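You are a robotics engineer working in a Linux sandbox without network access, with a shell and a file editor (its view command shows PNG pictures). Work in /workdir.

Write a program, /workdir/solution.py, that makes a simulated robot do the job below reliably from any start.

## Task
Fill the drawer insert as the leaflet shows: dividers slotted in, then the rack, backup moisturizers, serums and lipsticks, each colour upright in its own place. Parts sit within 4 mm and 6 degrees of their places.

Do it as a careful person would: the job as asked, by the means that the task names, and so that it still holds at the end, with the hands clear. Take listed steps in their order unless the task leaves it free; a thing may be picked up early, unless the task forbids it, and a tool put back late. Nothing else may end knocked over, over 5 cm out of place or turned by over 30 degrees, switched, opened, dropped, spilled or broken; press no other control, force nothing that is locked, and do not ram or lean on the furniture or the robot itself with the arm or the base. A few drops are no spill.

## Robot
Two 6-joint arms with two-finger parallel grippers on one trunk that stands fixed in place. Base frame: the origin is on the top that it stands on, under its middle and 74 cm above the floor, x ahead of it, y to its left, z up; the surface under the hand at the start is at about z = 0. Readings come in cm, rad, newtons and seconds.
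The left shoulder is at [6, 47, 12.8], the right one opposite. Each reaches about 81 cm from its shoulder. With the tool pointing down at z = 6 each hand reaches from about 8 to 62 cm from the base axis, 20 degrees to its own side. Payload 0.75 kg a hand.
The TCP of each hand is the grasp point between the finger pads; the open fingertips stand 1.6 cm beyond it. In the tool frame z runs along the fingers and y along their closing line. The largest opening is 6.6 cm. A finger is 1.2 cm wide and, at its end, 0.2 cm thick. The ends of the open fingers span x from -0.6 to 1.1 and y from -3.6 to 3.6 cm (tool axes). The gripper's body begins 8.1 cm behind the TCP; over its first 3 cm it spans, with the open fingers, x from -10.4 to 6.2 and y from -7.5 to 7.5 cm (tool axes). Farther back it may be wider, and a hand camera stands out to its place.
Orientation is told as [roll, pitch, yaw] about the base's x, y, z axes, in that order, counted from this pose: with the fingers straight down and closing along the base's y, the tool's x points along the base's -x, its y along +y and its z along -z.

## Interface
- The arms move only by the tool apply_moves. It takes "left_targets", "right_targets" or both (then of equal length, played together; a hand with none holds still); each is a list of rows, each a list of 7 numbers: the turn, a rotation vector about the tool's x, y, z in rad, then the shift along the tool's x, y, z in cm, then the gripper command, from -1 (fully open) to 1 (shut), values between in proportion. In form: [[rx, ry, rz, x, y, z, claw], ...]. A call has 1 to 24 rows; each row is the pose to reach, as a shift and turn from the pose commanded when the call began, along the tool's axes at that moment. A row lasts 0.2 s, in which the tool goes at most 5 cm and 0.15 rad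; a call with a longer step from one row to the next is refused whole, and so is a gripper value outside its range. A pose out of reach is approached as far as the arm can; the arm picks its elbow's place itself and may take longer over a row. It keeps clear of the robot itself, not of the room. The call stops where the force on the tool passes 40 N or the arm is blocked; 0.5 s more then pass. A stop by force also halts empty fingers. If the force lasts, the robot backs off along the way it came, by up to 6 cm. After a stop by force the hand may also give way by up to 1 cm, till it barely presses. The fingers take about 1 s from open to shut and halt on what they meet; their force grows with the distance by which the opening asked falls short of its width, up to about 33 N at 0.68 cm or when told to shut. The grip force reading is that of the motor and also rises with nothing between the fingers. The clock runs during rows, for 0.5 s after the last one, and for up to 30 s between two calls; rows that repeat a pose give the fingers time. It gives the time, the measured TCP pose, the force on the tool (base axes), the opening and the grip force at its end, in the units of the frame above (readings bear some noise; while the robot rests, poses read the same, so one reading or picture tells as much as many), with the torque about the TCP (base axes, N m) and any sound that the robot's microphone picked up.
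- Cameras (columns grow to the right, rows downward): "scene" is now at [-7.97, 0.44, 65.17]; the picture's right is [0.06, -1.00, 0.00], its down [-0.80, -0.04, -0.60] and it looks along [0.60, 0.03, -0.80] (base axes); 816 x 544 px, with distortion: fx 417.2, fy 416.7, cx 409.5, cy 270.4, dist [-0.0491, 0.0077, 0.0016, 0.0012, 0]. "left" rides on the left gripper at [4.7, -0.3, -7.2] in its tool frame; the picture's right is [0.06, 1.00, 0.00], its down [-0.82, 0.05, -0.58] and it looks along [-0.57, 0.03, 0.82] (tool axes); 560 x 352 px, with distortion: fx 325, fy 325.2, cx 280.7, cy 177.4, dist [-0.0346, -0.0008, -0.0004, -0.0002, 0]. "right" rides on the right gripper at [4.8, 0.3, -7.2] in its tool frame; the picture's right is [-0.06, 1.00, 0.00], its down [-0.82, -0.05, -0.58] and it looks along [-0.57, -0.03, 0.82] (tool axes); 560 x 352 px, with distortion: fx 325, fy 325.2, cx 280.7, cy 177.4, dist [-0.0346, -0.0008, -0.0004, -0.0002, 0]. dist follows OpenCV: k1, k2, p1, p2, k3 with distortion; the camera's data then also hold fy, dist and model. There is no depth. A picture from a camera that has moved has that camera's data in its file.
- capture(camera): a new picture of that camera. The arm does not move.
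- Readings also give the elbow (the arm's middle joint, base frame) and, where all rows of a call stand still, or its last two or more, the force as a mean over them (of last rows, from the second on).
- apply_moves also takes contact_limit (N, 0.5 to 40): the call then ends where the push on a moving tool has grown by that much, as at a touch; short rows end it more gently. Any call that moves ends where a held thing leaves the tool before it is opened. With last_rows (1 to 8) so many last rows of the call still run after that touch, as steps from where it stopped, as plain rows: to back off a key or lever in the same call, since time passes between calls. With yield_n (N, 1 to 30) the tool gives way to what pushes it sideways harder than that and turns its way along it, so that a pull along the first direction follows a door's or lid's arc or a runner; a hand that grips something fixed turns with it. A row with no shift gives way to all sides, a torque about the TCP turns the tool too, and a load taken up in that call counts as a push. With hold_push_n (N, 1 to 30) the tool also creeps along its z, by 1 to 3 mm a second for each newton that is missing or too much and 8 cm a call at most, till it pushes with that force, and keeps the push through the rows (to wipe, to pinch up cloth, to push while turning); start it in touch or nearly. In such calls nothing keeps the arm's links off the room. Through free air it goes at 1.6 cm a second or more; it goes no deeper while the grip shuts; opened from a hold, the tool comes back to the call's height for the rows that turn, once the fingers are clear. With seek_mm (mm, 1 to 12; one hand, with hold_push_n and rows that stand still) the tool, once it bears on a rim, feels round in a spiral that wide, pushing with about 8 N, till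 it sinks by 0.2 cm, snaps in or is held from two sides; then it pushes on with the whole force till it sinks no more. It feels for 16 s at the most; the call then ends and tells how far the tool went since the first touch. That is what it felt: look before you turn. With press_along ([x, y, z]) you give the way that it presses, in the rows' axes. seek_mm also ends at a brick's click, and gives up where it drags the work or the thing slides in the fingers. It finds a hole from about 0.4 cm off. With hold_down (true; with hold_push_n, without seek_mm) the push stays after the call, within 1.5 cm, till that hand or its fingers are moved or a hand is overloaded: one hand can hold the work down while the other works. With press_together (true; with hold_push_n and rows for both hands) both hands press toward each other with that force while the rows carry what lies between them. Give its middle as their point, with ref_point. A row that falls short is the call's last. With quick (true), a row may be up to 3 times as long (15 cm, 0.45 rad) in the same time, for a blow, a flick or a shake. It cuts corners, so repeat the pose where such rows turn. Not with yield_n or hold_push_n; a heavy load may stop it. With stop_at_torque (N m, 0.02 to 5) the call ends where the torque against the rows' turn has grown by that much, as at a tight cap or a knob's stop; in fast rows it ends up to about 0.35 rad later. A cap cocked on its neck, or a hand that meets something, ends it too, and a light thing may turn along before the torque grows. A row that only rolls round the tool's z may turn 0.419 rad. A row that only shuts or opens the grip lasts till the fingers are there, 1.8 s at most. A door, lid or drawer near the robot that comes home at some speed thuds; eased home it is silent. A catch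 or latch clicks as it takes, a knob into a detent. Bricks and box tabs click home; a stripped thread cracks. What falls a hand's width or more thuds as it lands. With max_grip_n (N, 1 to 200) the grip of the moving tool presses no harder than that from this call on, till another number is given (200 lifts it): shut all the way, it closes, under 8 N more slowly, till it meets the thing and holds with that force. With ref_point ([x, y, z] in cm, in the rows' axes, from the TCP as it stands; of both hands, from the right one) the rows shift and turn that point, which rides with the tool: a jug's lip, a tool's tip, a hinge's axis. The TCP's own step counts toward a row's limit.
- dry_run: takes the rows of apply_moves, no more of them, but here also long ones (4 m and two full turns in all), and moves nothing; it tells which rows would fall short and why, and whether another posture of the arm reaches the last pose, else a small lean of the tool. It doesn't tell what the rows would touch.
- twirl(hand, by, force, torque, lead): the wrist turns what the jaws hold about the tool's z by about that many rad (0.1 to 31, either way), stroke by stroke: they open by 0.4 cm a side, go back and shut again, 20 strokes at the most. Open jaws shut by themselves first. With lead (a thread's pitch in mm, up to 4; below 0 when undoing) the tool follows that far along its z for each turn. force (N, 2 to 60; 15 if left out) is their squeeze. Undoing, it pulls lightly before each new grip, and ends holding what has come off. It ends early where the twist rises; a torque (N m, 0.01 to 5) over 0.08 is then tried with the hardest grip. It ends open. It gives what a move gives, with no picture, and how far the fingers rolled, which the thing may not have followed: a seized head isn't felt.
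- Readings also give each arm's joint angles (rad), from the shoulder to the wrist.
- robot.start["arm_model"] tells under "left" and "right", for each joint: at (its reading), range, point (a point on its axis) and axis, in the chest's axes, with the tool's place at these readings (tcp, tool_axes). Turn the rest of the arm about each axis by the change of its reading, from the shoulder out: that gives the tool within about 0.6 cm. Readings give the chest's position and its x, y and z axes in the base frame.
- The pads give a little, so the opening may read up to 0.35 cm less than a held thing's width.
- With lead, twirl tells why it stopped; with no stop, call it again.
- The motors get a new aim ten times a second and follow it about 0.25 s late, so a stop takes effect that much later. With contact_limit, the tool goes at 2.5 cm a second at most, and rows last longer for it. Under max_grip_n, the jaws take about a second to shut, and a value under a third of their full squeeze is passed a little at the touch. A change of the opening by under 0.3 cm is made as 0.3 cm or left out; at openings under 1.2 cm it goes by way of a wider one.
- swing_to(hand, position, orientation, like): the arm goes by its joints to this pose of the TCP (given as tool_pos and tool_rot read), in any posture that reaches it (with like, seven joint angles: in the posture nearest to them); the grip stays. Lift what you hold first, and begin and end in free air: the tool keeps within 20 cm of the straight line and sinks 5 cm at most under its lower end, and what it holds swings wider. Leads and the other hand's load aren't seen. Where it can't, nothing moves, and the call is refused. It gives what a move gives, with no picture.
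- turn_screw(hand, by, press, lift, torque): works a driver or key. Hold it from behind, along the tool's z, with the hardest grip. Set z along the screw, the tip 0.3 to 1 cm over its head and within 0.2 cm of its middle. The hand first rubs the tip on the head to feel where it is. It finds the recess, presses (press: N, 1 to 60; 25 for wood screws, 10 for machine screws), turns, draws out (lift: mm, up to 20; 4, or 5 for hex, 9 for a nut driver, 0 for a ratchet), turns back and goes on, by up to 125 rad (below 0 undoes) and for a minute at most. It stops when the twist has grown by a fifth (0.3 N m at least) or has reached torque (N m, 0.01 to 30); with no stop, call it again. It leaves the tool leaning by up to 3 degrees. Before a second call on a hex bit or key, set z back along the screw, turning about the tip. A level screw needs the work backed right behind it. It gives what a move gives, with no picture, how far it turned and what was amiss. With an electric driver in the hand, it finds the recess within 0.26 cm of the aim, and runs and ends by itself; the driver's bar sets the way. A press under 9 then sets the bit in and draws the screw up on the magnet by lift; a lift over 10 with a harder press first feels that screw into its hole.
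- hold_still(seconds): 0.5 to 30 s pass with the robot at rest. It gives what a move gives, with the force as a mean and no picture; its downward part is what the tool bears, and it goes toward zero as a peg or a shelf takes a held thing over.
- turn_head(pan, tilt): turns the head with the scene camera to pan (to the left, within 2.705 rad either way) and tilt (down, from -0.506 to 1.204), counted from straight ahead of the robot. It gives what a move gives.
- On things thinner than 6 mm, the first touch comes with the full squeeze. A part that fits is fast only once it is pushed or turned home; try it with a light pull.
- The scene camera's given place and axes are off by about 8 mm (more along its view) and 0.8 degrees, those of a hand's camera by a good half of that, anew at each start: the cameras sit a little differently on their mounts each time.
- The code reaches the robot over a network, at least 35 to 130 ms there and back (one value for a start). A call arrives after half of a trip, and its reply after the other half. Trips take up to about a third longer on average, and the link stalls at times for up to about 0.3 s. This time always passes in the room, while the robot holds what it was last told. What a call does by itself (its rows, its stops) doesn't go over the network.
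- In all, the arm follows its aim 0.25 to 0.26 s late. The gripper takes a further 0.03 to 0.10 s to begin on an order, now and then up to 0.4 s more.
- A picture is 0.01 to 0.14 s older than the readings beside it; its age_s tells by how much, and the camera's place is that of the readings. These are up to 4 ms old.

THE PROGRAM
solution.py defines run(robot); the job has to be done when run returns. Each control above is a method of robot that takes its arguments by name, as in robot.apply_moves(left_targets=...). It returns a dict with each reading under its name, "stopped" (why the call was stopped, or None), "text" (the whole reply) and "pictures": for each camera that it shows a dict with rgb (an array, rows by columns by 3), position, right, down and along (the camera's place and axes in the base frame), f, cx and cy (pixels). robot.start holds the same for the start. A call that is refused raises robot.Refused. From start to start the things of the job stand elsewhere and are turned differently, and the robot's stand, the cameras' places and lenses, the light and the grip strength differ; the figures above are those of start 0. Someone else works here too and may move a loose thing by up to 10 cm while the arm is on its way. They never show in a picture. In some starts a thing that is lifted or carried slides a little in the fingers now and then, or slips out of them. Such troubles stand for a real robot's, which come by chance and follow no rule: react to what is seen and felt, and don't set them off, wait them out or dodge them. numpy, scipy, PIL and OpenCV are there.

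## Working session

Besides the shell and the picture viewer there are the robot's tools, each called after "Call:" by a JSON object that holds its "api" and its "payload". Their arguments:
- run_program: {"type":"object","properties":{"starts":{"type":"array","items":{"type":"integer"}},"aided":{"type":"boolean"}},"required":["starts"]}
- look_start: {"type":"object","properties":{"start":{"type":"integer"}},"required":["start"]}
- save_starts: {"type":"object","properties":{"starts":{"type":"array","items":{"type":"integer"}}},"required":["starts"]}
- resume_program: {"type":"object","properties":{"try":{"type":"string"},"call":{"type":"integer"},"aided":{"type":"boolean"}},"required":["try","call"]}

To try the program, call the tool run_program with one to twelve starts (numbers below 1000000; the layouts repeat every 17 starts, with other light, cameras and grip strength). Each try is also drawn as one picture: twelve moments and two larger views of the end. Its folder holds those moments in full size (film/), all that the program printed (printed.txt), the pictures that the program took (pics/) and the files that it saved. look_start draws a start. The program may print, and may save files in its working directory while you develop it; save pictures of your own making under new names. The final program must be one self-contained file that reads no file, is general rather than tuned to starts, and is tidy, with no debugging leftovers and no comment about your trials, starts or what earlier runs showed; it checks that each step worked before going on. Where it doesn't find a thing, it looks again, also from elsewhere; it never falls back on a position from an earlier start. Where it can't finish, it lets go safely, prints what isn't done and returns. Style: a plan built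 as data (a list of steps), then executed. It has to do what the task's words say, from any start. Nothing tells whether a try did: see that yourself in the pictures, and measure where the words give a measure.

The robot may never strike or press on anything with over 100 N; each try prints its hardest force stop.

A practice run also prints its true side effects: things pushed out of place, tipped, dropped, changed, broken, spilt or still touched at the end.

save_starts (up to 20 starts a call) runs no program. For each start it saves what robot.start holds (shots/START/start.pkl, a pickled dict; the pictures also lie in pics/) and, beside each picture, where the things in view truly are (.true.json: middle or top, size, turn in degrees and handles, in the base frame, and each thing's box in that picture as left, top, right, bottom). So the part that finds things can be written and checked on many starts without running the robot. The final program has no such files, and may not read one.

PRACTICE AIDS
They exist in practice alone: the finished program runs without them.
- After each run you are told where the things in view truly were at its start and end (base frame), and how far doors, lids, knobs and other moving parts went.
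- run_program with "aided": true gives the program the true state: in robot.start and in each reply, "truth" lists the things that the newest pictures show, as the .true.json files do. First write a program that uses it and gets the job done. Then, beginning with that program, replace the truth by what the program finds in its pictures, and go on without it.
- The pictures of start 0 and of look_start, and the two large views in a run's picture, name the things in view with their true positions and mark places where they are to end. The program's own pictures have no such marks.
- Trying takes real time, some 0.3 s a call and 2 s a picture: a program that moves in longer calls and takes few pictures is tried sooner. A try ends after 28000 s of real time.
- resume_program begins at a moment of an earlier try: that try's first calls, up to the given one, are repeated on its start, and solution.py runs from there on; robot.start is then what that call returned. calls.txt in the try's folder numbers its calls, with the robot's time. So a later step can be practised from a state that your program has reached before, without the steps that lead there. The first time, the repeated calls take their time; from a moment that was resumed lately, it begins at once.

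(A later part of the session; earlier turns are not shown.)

View /workdir/v/a.png

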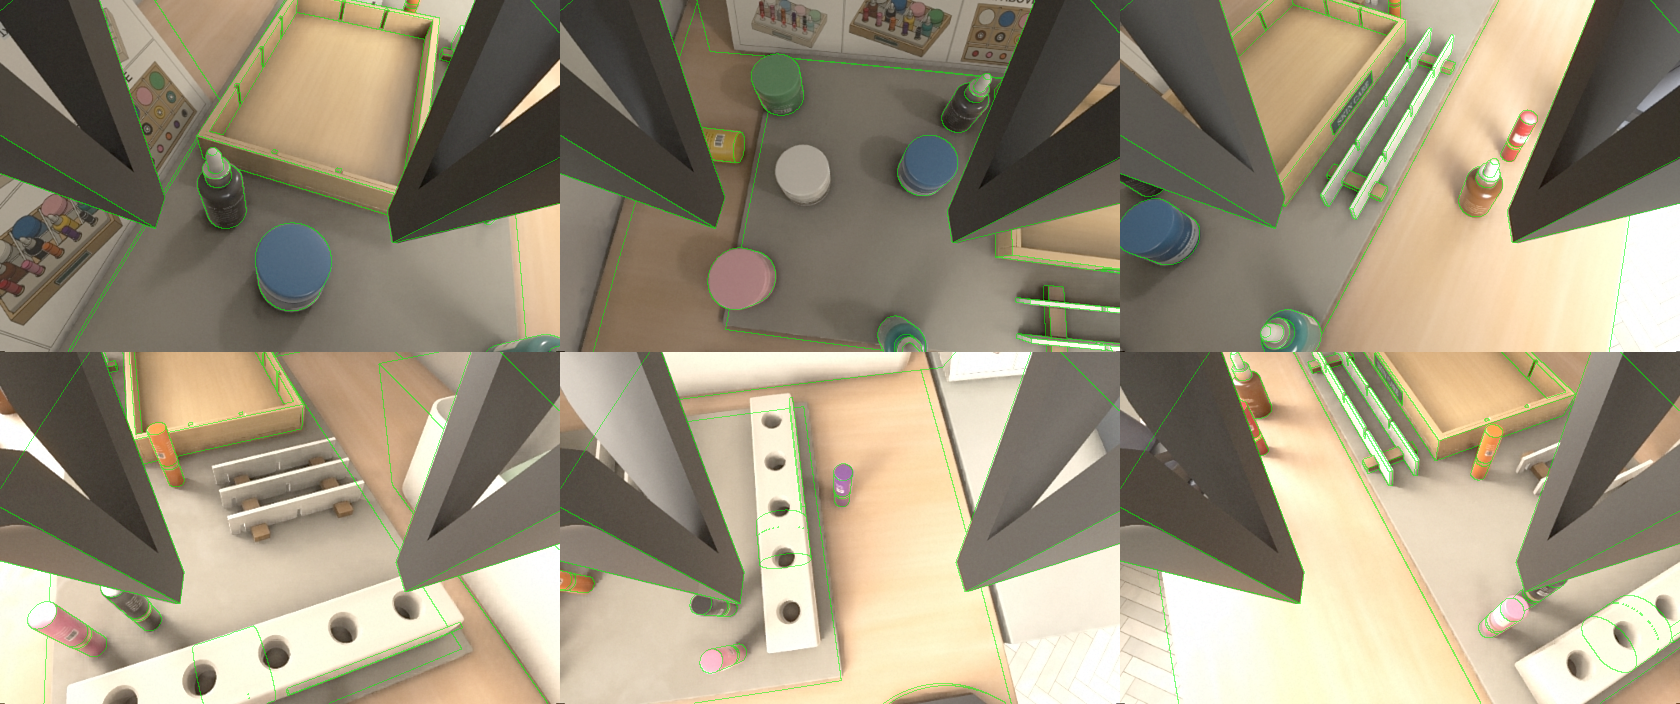

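```bash
cd /workdir; wc -l src/*.py dev/*.py; ls runs | tail -30
```

```text
   110 src/a_geometry.py
   231 src/b_models.py
    78 src/b_parts.py
    39 src/b_r_things.py
    98 src/c_beliefs.py
   243 src/d_vision.py
   193 src/e_finding.py
   111 src/f_hand.py
   139 src/g_arm.py
   202 src/h_world.py
   130 src/i_motion.py
    68 src/j_survey.py
    52 dev/base0.py
     6 dev/build.py
    27 dev/bundle.py
    28 dev/calib_insert.py
    45 dev/calib_insert2.py
    14 dev/camposes.py
    24 dev/debug.py
    37 dev/fingers.py
    88 dev/lib.py
    15 dev/mont.py
    18 dev/plot.py
    17 dev/replay.py
    64 dev/shapes.py
    21 dev/t1.py
    15 dev/t10.py
    18 dev/t11.py
    12 dev/t12.py
    22 dev/t13.py
    21 dev/t14.py
    13 dev/t15.py
    11 dev/t16.py
    30 dev/t17.py
    28 dev/t18.py
     7 dev/t19.py
    16 dev/t2.py
     8 dev/t20.py
    14 dev/t21.py
    15 dev/t22.py
    13 dev/t23.py
     5 dev/t24.py
    12 dev/t25.py
    23 dev/t26.py
    28 dev/t27.py
    32 dev/t28.py
    23 dev/t3.py
    11 dev/t4.py
    15 dev/t5.py
    11 dev/t6.py
     8 dev/t7.py
     9 dev/t8.py
    17 dev/t9.py
    30 dev/x_collect.py
     3 dev/x_survey.py
  2568 total
003_start2
004_start1
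004_start3
004_start5
005_start1
005_start2
005_start3
006_start1
006_start3
007_start0
007_start4
008_start0
008_start10
008_start11
008_start14
008_start15
008_start16
008_start4
008_start8
009_start18
009_start19
009_start20
009_start21
009_start22
009_start23
009_start24
009_start26
009_start29
009_start30
009_start32
```

```bash
cd /workdir; cat src/a_geometry.py src/b_models.py src/b_parts.py src/b_r_things.py
```

```text
from collections import namedtuple
from itertools import product

import cv2
import numpy as np
from scipy.spatial import cKDTree
from scipy.spatial.transform import Rotation

# ----------------------------------------------------------------------------
# Poses (4 x 4 matrices, cm and rad)
# ----------------------------------------------------------------------------

UP = np.array([0.0, 0.0, 1.0])
TOOL_DOWN = np.diag([-1.0, 1.0, -1.0])


def rot_x(a):
    c, s = np.cos(a), np.sin(a)
    return np.array([[1.0, 0, 0], [0, c, -s], [0, s, c]])


def rot_y(a):
    c, s = np.cos(a), np.sin(a)
    return np.array([[c, 0, s], [0, 1.0, 0], [-s, 0, c]])


def rot_z(a):
    c, s = np.cos(a), np.sin(a)
    return np.array([[c, -s, 0], [s, c, 0], [0, 0, 1.0]])


def rot_exp(w):
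    return cv2.Rodrigues(np.array(w, float))[0]


def rot_log(R):
    return Rotation.from_matrix(R).as_rotvec()


def pose(p=(0, 0, 0), R=None):
    T = np.eye(4)
    T[:3, 3] = p
    if R is not None:
        T[:3, :3] = R
    return T


def inverse(T):
    return pose(-T[:3, :3].T @ T[:3, 3], T[:3, :3].T)


def apply(T, points):
    return np.asarray(points, float) @ T[:3, :3].T + T[:3, 3]


def shifted(T, d):
    return pose(T[:3, 3] + d, T[:3, :3])


def nudged(T, d):
    """T shifted by d[:3] and turned about its origin by d[3:], both in the outer axes."""
    return pose(T[:3, 3] + d[:3], rot_exp(d[3:]) @ T[:3, :3])


def offset(T, base):
    """The nudge that takes base to T."""
    return np.r_[T[:3, 3] - base[:3, 3], rot_log(T[:3, :3] @ base[:3, :3].T)]


def lever(r):
    """Carries a nudge over to a point that lies r from the first one."""
    M = np.eye(6)
    M[:3, 3:] = [[0, r[2], -r[1]], [-r[2], 0, r[0]], [r[1], -r[0], 0]]
    return M


def unit(v):
    v = np.asarray(v, float)
    return v / np.maximum(np.linalg.norm(v, axis=-1, keepdims=True), 1e-12)


def norm(v):
    return float(np.linalg.norm(v))


def wrap(a):
    return (a + np.pi) % (2 * np.pi) - np.pi


def heading(v):
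    return float(np.arctan2(v[1], v[0]))


def angle_between(a, b):
    return float(np.arccos(np.clip(unit(a) @ unit(b), -1, 1)))


def turn_onto(a, b):
    """The shortest rotation that takes direction a to direction b."""
    axis = np.cross(a, b)
    if norm(axis) < 1e-9:
        axis = np.cross(a, [0.6, 0.8, 0.1])
    return rot_exp(unit(axis) * angle_between(a, b))


def spread(shift, turn):
    """A covariance of a nudge from its standard deviations."""
    return np.diag(np.r_[np.ones(3) * shift, np.ones(3) * turn] ** 2)


# ----------------------------------------------------------------------------
# What the things look like
# ----------------------------------------------------------------------------


def tones(rgb):
    """Log brightness, yellowness and redness: their differences don't depend on the light."""
    r, g, b = np.moveaxis(np.log(np.asarray(rgb, np.float32) + 12), -1, 0)
    return np.stack([(r + g + b) / 3, (r + g) / 2 - b, r - g], -1)


# The three tones of each material next to the grey mat, and how far they stray.
COLOURS = {
    'unknown': ((0.1, 0.05, 0.03), (0.8, 0.3, 0.25)),
    'table': ((0.35, 0.19, 0.14), (0.18, 0.05, 0.04)),
    'mat': ((0.03, 0.0, 0.0), (0.2, 0.035, 0.025)),
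    'wood': ((0.33, 0.31, 0.15), (0.15, 0.05, 0.03)),
    'groove': ((-0.3, 0.4, 0.18), (0.4, 0.12, 0.06)),
    'label': ((-0.25, -0.07, -0.16), (0.2, 0.08, 0.07)),
    'divider': ((0.6, -0.04, -0.02), (0.2, 0.05, 0.03)),
    'holder': ((-0.2, 0.26, 0.15), (0.25, 0.07, 0.05)),
    'rack': ((0.58, -0.01, -0.005), (0.17, 0.04, 0.03)),
    'hole': ((-0.1, 0.01, 0.0), (0.45, 0.06, 0.04)),
    'robot': ((-0.7, -0.06, -0.03), (0.35, 0.07, 0.04)),
    'stand': ((-0.4, -0.15, -0.07), (0.45, 0.13, 0.07)),
    'gold': ((0.2, 0.3, 0.1), (0.3, 0.2, 0.2)),
    'steel': ((0.2, 0.04, 0.02), (0.3, 0.1, 0.07)),
    'rubber': ((0.7, -0.04, -0.02), (0.18, 0.05, 0.04)),
    'white jar': ((0.68, -0.04, -0.02), (0.2, 0.04, 0.03)),
    'blue jar': ((-0.12, -0.58, -0.41), (0.22, 0.16, 0.13)),
    'pink jar': ((0.42, 0.02, 0.27), (0.2, 0.05, 0.06)),
    'green jar': ((-0.02, 0.06, -0.41), (0.22, 0.07, 0.11)),
    'brown serum': ((-0.25, 0.42, 0.34), (0.22, 0.14, 0.09)),
    'black serum': ((-0.42, -0.03, 0.0), (0.26, 0.045, 0.03)),
    'yellow serum': ((0.1, 0.92, 0.17), (0.22, 0.22, 0.06)),
    'teal serum': ((0.05, -0.3, -0.5), (0.24, 0.13, 0.2)),
    'red lipstick': ((-0.1, 0.37, 0.78), (0.22, 0.12, 0.22)),
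    'pink lipstick': ((0.4, -0.01, 0.41), (0.22, 0.07, 0.11)),
    'orange lipstick': ((0.1, 0.75, 0.52), (0.22, 0.2, 0.09)),
    'purple lipstick': ((-0.1, -0.42, 0.31), (0.24, 0.13, 0.1)),
    'black lipstick': ((-0.45, -0.02, 0.0), (0.27, 0.06, 0.04)),
}
MATERIAL = {name: k for k, name in enumerate(COLOURS)}
TONES = np.array([c for c, _ in COLOURS.values()])
TONE_SPREADS = np.array([s for _, s in COLOURS.values()])
TONE_NOISE = np.array([0.025, 0.03, 0.025])
SIDE_SHADE = 0.3
DROP_SHADE = 0.15


def block(material, x, y, z, x_end=None, y_end=None):
    """A box from its ranges. It tapers where other ranges are given for the end of its z range."""
    ends = [(z[0], x, y), (z[1], x_end or x, y_end or y)]
    ends.sort(key=lambda end: end[0])
    corners = [[[(a, b, level) for b in sorted(ys)] for a in sorted(xs)] for level, xs, ys in ends]
    return np.array(corners, float), MATERIAL[material]


def cone(material, z, radius, end_radius=None, x=0.0, y=0.0):
    """A cylinder or cone along z."""
    return np.array([x, y, z[0], z[1], radius, end_radius or radius], float), MATERIAL[material]


class Shape:
    """A solid made of blocks and cones."""

    GRAIN = 0.12

    def __init__(self, *solids):
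        blocks, cones = ([s for s in solids if s[0].ndim == n] for n in (4, 1))
        self.corners = np.array([s[0] for s in blocks]).reshape(-1, 2, 2, 2, 3)
        self.cones = np.array([s[0] for s in cones]).reshape(-1, 6)
        self.block_materials, self.cone_materials = (np.array([s[1] for s in group], int) for group in (blocks, cones))
        self.planes = np.array([self._faces(c) for c in self.corners]).reshape(-1, 6, 4)
        points = list(self.corners.reshape(-1, 3))
        for x, y, z0, z1, r0, r1 in self.cones:
            points += [(x - r0, y - r0, z0), (x + r0, y + r0, z0), (x - r1, y - r1, z1), (x + r1, y + r1, z1)]
        self.low, self.high = np.min(points, 0), np.max(points, 0)
        self.middle, self.radius = (self.low + self.high) / 2, norm(self.high - self.low) / 2
        self._fixed, self._skins = None, {}

    @staticmethod
    def _faces(corners):
        planes = []
        for axis in range(3):
            for side in (0, 1):
                face = np.take(corners, side, axis)
                normal = unit(np.cross(face[1, 1] - face[0, 0], face[1, 0] - face[0, 1]))
                normal *= np.sign(normal @ (face.mean((0, 1)) - corners.mean((0, 1, 2))))
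                planes.append(np.r_[normal, normal @ face[0, 0]])
        return planes

    def _line(self, a, b):
        count = max(1, int(round(norm(b - a) / self.GRAIN)))
        t = (np.arange(count)[:, None] + 0.5) / count
        return a + t * (b - a), np.tile((b - a) / count, (count, 1))

    def _sharp_edges(self):
        for corners in self.corners:
            for axis in range(3):
                for a, b in zip(*np.moveaxis(corners, axis, 0).reshape(2, 4, 3)):
                    if norm(b - a) > 0.25:
                        yield self._line(a, b)
        for x, y, z, r in dict.fromkeys((x, y, z, r) for x, y, *zr in self.cones for z, r in zip(zr[:2], zr[2:])):
            count = max(6, int(2 * np.pi * r / self.GRAIN))
            a = np.arange(count) * 2 * np.pi / count
            yield (np.c_[x + r * np.cos(a), y + r * np.sin(a), z + 0 * a],
                   np.c_[-np.sin(a), np.cos(a), 0 * a] * 2 * np.pi * r / count)

    def outline(self, eye):
        """Points on all edges and on the flanks as seen from eye, and the step along each."""
        if self._fixed is None:
            self._fixed = tuple(np.concatenate(x) for x in zip(*self._sharp_edges()))
        parts = [self._fixed]
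        for x, y, z0, z1, r0, r1 in self.cones:
            level = (r0 + (r1 - r0) * (eye[2] - z0) / (z1 - z0)) / max(np.hypot(eye[0] - x, eye[1] - y), 1e-6)
            if abs(level) < 1 and z1 - z0 > 0.1:
                for a in heading(eye - [x, y, 0]) + np.array([1, -1]) * np.arccos(level):
                    out = np.array([np.cos(a), np.sin(a), 0])
                    parts.append(self._line([x, y, z0] + out * (r0 + 0.004), [x, y, z1] + out * (r1 + 0.004)))
        return tuple(np.concatenate(x) for x in zip(*parts))

    def skin(self, spacing):
        """Points all over the surface."""
        if spacing not in self._skins:
            self._skins[spacing] = self._cover(spacing)
        return self._skins[spacing]

    def _cover(self, spacing):
        def steps(length):
            return np.linspace(0, 1, int(np.ceil(length / spacing)) + 1)

        points = []
        for corners in self.corners:
            grid = corners
            for axis in range(3):
                a, b = np.moveaxis(grid, axis, 0)
                t = steps(np.linalg.norm(b - a, axis=-1).max())[:, None, None, None]
                grid = np.moveaxis(a + t * (b - a), 0, axis)
            outside = np.ones(grid.shape[:3], bool)
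            outside[1:-1, 1:-1, 1:-1] = False
            points.append(grid[outside])
        for x, y, z0, z1, r0, r1 in self.cones:
            rings = [(z0 + t * (z1 - z0), r0 + t * (r1 - r0)) for t in steps(z1 - z0)]
            rings += [(z, t * r) for z, r in ((z0, r0), (z1, r1)) for t in steps(r)[:-1]]
            for z, r in rings:
                a = steps(2 * np.pi * r) * 2 * np.pi
                points.append(np.c_[x + r * np.cos(a), y + r * np.sin(a), z + 0 * a])
        return np.concatenate(points)

    def filling(self, count, random):
        """Points spread through the solids, half of them on their tops, and their materials."""
        points, volumes = [], []
        for corners in self.corners:
            grid = np.repeat(corners[None], count, 0)
            for most in (2, 1, 1):
                share = np.minimum(random.random((count,) + (1,) * (grid.ndim - 2)) * most, 1)
                grid = grid[:, 0] + share * (grid[:, 1] - grid[:, 0])
            points.append(grid)
            volumes.append(np.prod(np.ptp(corners.reshape(-1, 3), axis=0)))
        for x, y, z0, z1, r0, r1 in self.cones:
            share, a = np.minimum(random.random(count) * 2, 1), random.random(count) * 2 * np.pi
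            r = (r0 + share * (r1 - r0)) * np.sqrt(random.random(count))
            points.append(np.c_[x + r * np.cos(a), y + r * np.sin(a), z0 + share * (z1 - z0)])
            volumes.append(np.pi * r0 * r1 * (z1 - z0))
        solid = np.searchsorted(np.cumsum(volumes) / np.sum(volumes), np.arange(1, count + 1) * 0.618034 % 1)
        return np.array(points)[solid, np.arange(count)], np.r_[self.block_materials, self.cone_materials][solid]

    def _hit_blocks(self, origin, rays):
        normals = self.planes[..., :3]
        closing = (rays @ normals.reshape(-1, 3).T).reshape(len(rays), -1, 6)
        closing[np.abs(closing) < 1e-9] = 1e-9
        t = (self.planes[..., 3] - normals @ origin) / closing
        entries = np.where(closing < 0, t, -np.inf)
        enter, leave = entries.max(2), np.where(closing > 0, t, np.inf).min(2)
        enter = np.where((enter <= leave) & (enter > 0), enter, np.inf)
        rows, first = np.arange(len(rays)), enter.argmin(1)
        return enter[rows, first], self.block_materials[first], normals[first, entries[rows, first].argmax(1)]

    def _hit_cones(self, origin, rays):
        cx, cy, z0, z1, r0, r1 = self.cones.T
        slope = (r1 - r0) / (z1 - z0)
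        ox, oy, r = origin[0] - cx, origin[1] - cy, r0 + slope * (origin[2] - z0)
        dx, dy, dz = (rays[:, k, None] for k in range(3))
        dz = np.where(np.abs(dz) < 1e-9, 1e-9, dz)
        a = dx * dx + dy * dy - (slope * dz) ** 2
        a = np.where(np.abs(a) < 1e-12, 1e-12, a)
        b = ox * dx + oy * dy - r * slope * dz
        disc = b * b - a * (ox * ox + oy * oy - r * r)
        side = (-b - np.sqrt(np.maximum(disc, 0))) / a
        z = origin[2] + side * dz
        side = np.where((disc > 0) & (side > 0) & (z >= z0) & (z <= z1), side, np.inf)
        cap = (np.where(dz < 0, z1, z0) - origin[2]) / dz
        inside = (ox + cap * dx) ** 2 + (oy + cap * dy) ** 2 <= np.where(dz < 0, r1, r0) ** 2
        cap = np.where(inside & (cap > 0), cap, np.inf)
        enter = np.minimum(side, cap)
        rows, first = np.arange(len(rays)), enter.argmin(1)
        depth = enter[rows, first]
        at = origin + rays * np.where(np.isfinite(depth), depth, 0)[:, None]
        outward = unit(np.c_[unit(at[:, :2] - self.cones[first, :2]), -slope[first]])
        on_cap = cap[rows, first] < side[rows, first]
        return depth, self.cone_materials[first], np.where(on_cap[:, None], UP * -np.sign(dz), outward)

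    def hits(self, origin, rays):
        """Distance, material and surface normal where the rays meet the blocks, and the cones."""
        if len(self.corners):
            yield self._hit_blocks(origin, rays)
        if len(self.cones):
            yield self._hit_cones(origin, rays)


Placed = namedtuple('Placed', 'shape T')


def cast(scene, origin, rays):
    """What the rays meet first in a list of placed shapes: distance, material, normal and index."""
    n = len(rays)
    depth, material = np.full(n, np.inf), np.full(n, MATERIAL['unknown'])
    normal, owner = np.tile(UP, (n, 1)), np.full(n, -1)
    for index, (shape, T) in enumerate(scene):
        R = T[:3, :3]
        to_middle = apply(T, shape.middle) - origin
        near = np.flatnonzero(to_middle @ to_middle - (rays @ to_middle) ** 2 < shape.radius ** 2)
        if len(near):
            for t, kind, facing in shape.hits((origin - T[:3, 3]) @ R, rays[near] @ R):
                closer = t < depth[near]
                at = near[closer]
                depth[at], material[at], normal[at], owner[at] = t[closer], kind[closer], facing[closer] @ R.T, index
    return depth, material, normal, owner


# Every part has its origin under its middle. The insert's x points to its back wall.
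PAINT = 0.004
RIM, FLOOR = 3.7, 0.8
OUTER, INNER = (10.3, 14.9), (9.42, 14.0)
GROOVE_DEPTH, GROOVE_HALF = 0.41, 0.237
LONG_GROOVES, SHORT_GROOVES = (2.755, -3.24), (7.1, 0.0, -7.1)
DIVIDER_HALF, DIVIDER_HEIGHT, NOTCH_HALF = 0.21, 2.8, 0.26
LONG_HALF, SHORT_HALF, SHORT_NOTCHES = 14.33, 7.05, (-5.9, 0.1)
RACK_HALF, RACK_HEIGHT, HOLE_PITCH, HOLE_FLOOR = (13.8, 2.32), 4.1, 5.2, 0.6
MAT_HALF, MAT_HEIGHT = (16.3, 43.7), 0.9

Holder = namedtuple('Holder', 'holds length slots bars half')
HOLDERS = {'long holder': Holder('long divider', LONG_HALF, (1.72, -1.72), 10.6, 3.45),
           'short holder': Holder('short divider', SHORT_HALF, (3.5, 0.0, -3.5), 4.47, 5.25)}


def insert_shape():
    (X, Y), (x, y), tall, deep = OUTER, INNER, (0.07, RIM), (FLOOR, RIM + PAINT)
    solids = [block('wood', (-x, x), (-y, y), (0.07, FLOOR)), block('label', (-X - 0.03, -X), (-4.82, 4.82), (0.87, 2.96))]
    for s in (1, -1):
        solids += [block('wood', (s * x, s * X), (-Y, Y), tall), block('wood', (-X, X), (s * y, s * Y), tall)]
        solids += [block('groove', (g - GROOVE_HALF, g + GROOVE_HALF), (s * (y - PAINT), s * (y + GROOVE_DEPTH)), deep)
                   for g in LONG_GROOVES]
    solids += [block('groove', (x - PAINT, x + GROOVE_DEPTH), (g - GROOVE_HALF, g + GROOVE_HALF), deep) for g in SHORT_GROOVES]
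    return Shape(*solids)


def divider_shape(half, notches, notches_up):
    halves = [(0.0, DIVIDER_HEIGHT / 2), (DIVIDER_HEIGHT / 2, DIVIDER_HEIGHT)]
    whole, notched = halves if notches_up else halves[::-1]
    ends = [-half] + [x + s * NOTCH_HALF for x in sorted(notches) for s in (-1, 1)] + [half]
    across = (-DIVIDER_HALF, DIVIDER_HALF)
    return Shape(block('divider', (-half, half), across, whole),
                 *[block('divider', span, across, notched) for span in zip(ends[::2], ends[1::2])])


def rack_shape():
    (x, y), z = RACK_HALF, RACK_HEIGHT
    return Shape(block('rack', (-x, x), (-y, y), (0.0, z)),
                 *[cone('hole', (z - 0.05, z + 0.05), 1.2, x=k * HOLE_PITCH) for k in range(-2, 3)])


def jar_shape(paint):
    return Shape(cone(paint, (0.15, 3.0), 2.66), cone(paint, (3.0, 4.7), 2.7), cone(paint, (4.7, 4.8), 2.7, 2.6))


def serum_shape(paint):
    return Shape(cone(paint, (0.07, 5.1), 1.79), cone(paint, (5.1, 5.8), 1.79, 1.02), cone('steel', (5.8, 7.05), 1.02),
                 cone('rubber', (7.05, 8.45), 0.57), cone('rubber', (8.45, 9.0), 0.57, 0.35))


def lipstick_shape(paint):
    return Shape(cone(paint, (0.0, 2.72), 0.89), cone('gold', (2.72, 3.27), 0.92), cone(paint, (3.27, 7.43), 0.92))


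def holder_shape(holder, filled=False):
    bars = [block('holder', (x - 0.8, x + 0.8), (-holder.half, holder.half), (0.0, 0.93)) for x in (holder.bars, -holder.bars)]
    dividers = [block('divider', (-holder.length, holder.length), (y - DIVIDER_HALF, y + DIVIDER_HALF), (0.0, DIVIDER_HEIGHT))
                for y in holder.slots]
    return Shape(*bars, *dividers * filled)


def mat_shape():
    x, y = MAT_HALF
    return Shape(block('mat', (-x, x), (-y, y), (MAT_HEIGHT - 0.1, MAT_HEIGHT)))


# The work place, from the middle of the mat: the table, the leaflet and the bin behind it, and a wall to the left.
TABLE = Shape(block('table', (-41.0, 37.0), (-60.5, 57.5), (-3.0, 0.0)))
FURNITURE = [Shape(block('unknown', (17.1, 39.0), (6.5, 53.5), (0.0, 28.0), (30.0, 39.0))),
             Shape(block('unknown', (20.6, 42.0), (-63.5, -25.5), (0.0, 13.0), (17.6, 44.0), (-65.5, -21.5)))]
WALL = 58.0
WORK_AREA = np.array([[-3.0, -70.0], [64.0, 66.0]])

# The camera's stand and the feet of the arms.
FEET = [Shape(cone('stand', (0.0, 1.5), 5.6), block('stand', (-3.0, 3.5), (-3.2, 3.2), (1.5, 45.0), (-14.0, -8.0)))]
FEET += [Shape(cone('robot', (0.0, 1.2), 11.2, x=6.0, y=y), cone('robot', (1.2, 16.0), 6.3, x=6.0, y=y),
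               block('robot', (-13.0, 0.0), (y - 5.5, y + 5.5), (0.0, 9.0))) for y in (47.0, -47.0)]
# A stance is a way to rest on a level surface: the turn from upright, and the origin's height.
Stance = namedtuple('Stance', 'R lift')
UPRIGHT = Stance(np.eye(3), 0.0)


def lying(radius):
    return Stance(rot_y(np.pi / 2), radius)


def flat(half):
    return [Stance(rot_x(s * np.pi / 2), half) for s in (1, -1)]


# build makes the shape from a name; turns counts the yaws that look alike (0 for round things).
Kind = namedtuple('Kind', 'build stances turns')
KINDS = {
    'mat': Kind(lambda name: mat_shape(), [UPRIGHT], 2),
    'insert': Kind(lambda name: insert_shape(), [UPRIGHT], 1),
    'rack': Kind(lambda name: rack_shape(), [UPRIGHT], 2),
    'long divider': Kind(lambda name: divider_shape(LONG_HALF, SHORT_GROOVES, True), [UPRIGHT], 2),
    'short divider': Kind(lambda name: divider_shape(SHORT_HALF, SHORT_NOTCHES, False), [UPRIGHT], 1),
    'long holder': Kind(lambda name: holder_shape(HOLDERS[name]), [UPRIGHT], 2),
    'short holder': Kind(lambda name: holder_shape(HOLDERS[name]), [UPRIGHT], 2),
    'jar': Kind(jar_shape, [UPRIGHT, lying(2.7)], 0),
    'serum': Kind(serum_shape, [UPRIGHT, lying(1.79)], 0),
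    'lipstick': Kind(lipstick_shape, [UPRIGHT, lying(0.92)], 0),
}

# The leaflet's colours, from left to right.
JARS = ('white', 'blue', 'pink', 'green')
SERUMS = ('brown', 'black', 'yellow', 'teal')
LIPSTICKS = ('red', 'pink', 'orange', 'purple', 'black')

# The names and kinds of all things, large ones first.
INVENTORY = ([(kind, kind) for kind in ('mat', 'insert', 'rack')]
             + [(f'{c} jar', 'jar') for c in JARS]
             + [(kind, kind) for kind in HOLDERS] + [(f'long divider {k}', 'long divider') for k in (1, 2)]
             + [(f'short divider {k}', 'short divider') for k in (1, 2, 3)]
             + [(f'{c} serum', 'serum') for c in SERUMS] + [(f'{c} lipstick', 'lipstick') for c in LIPSTICKS])
```

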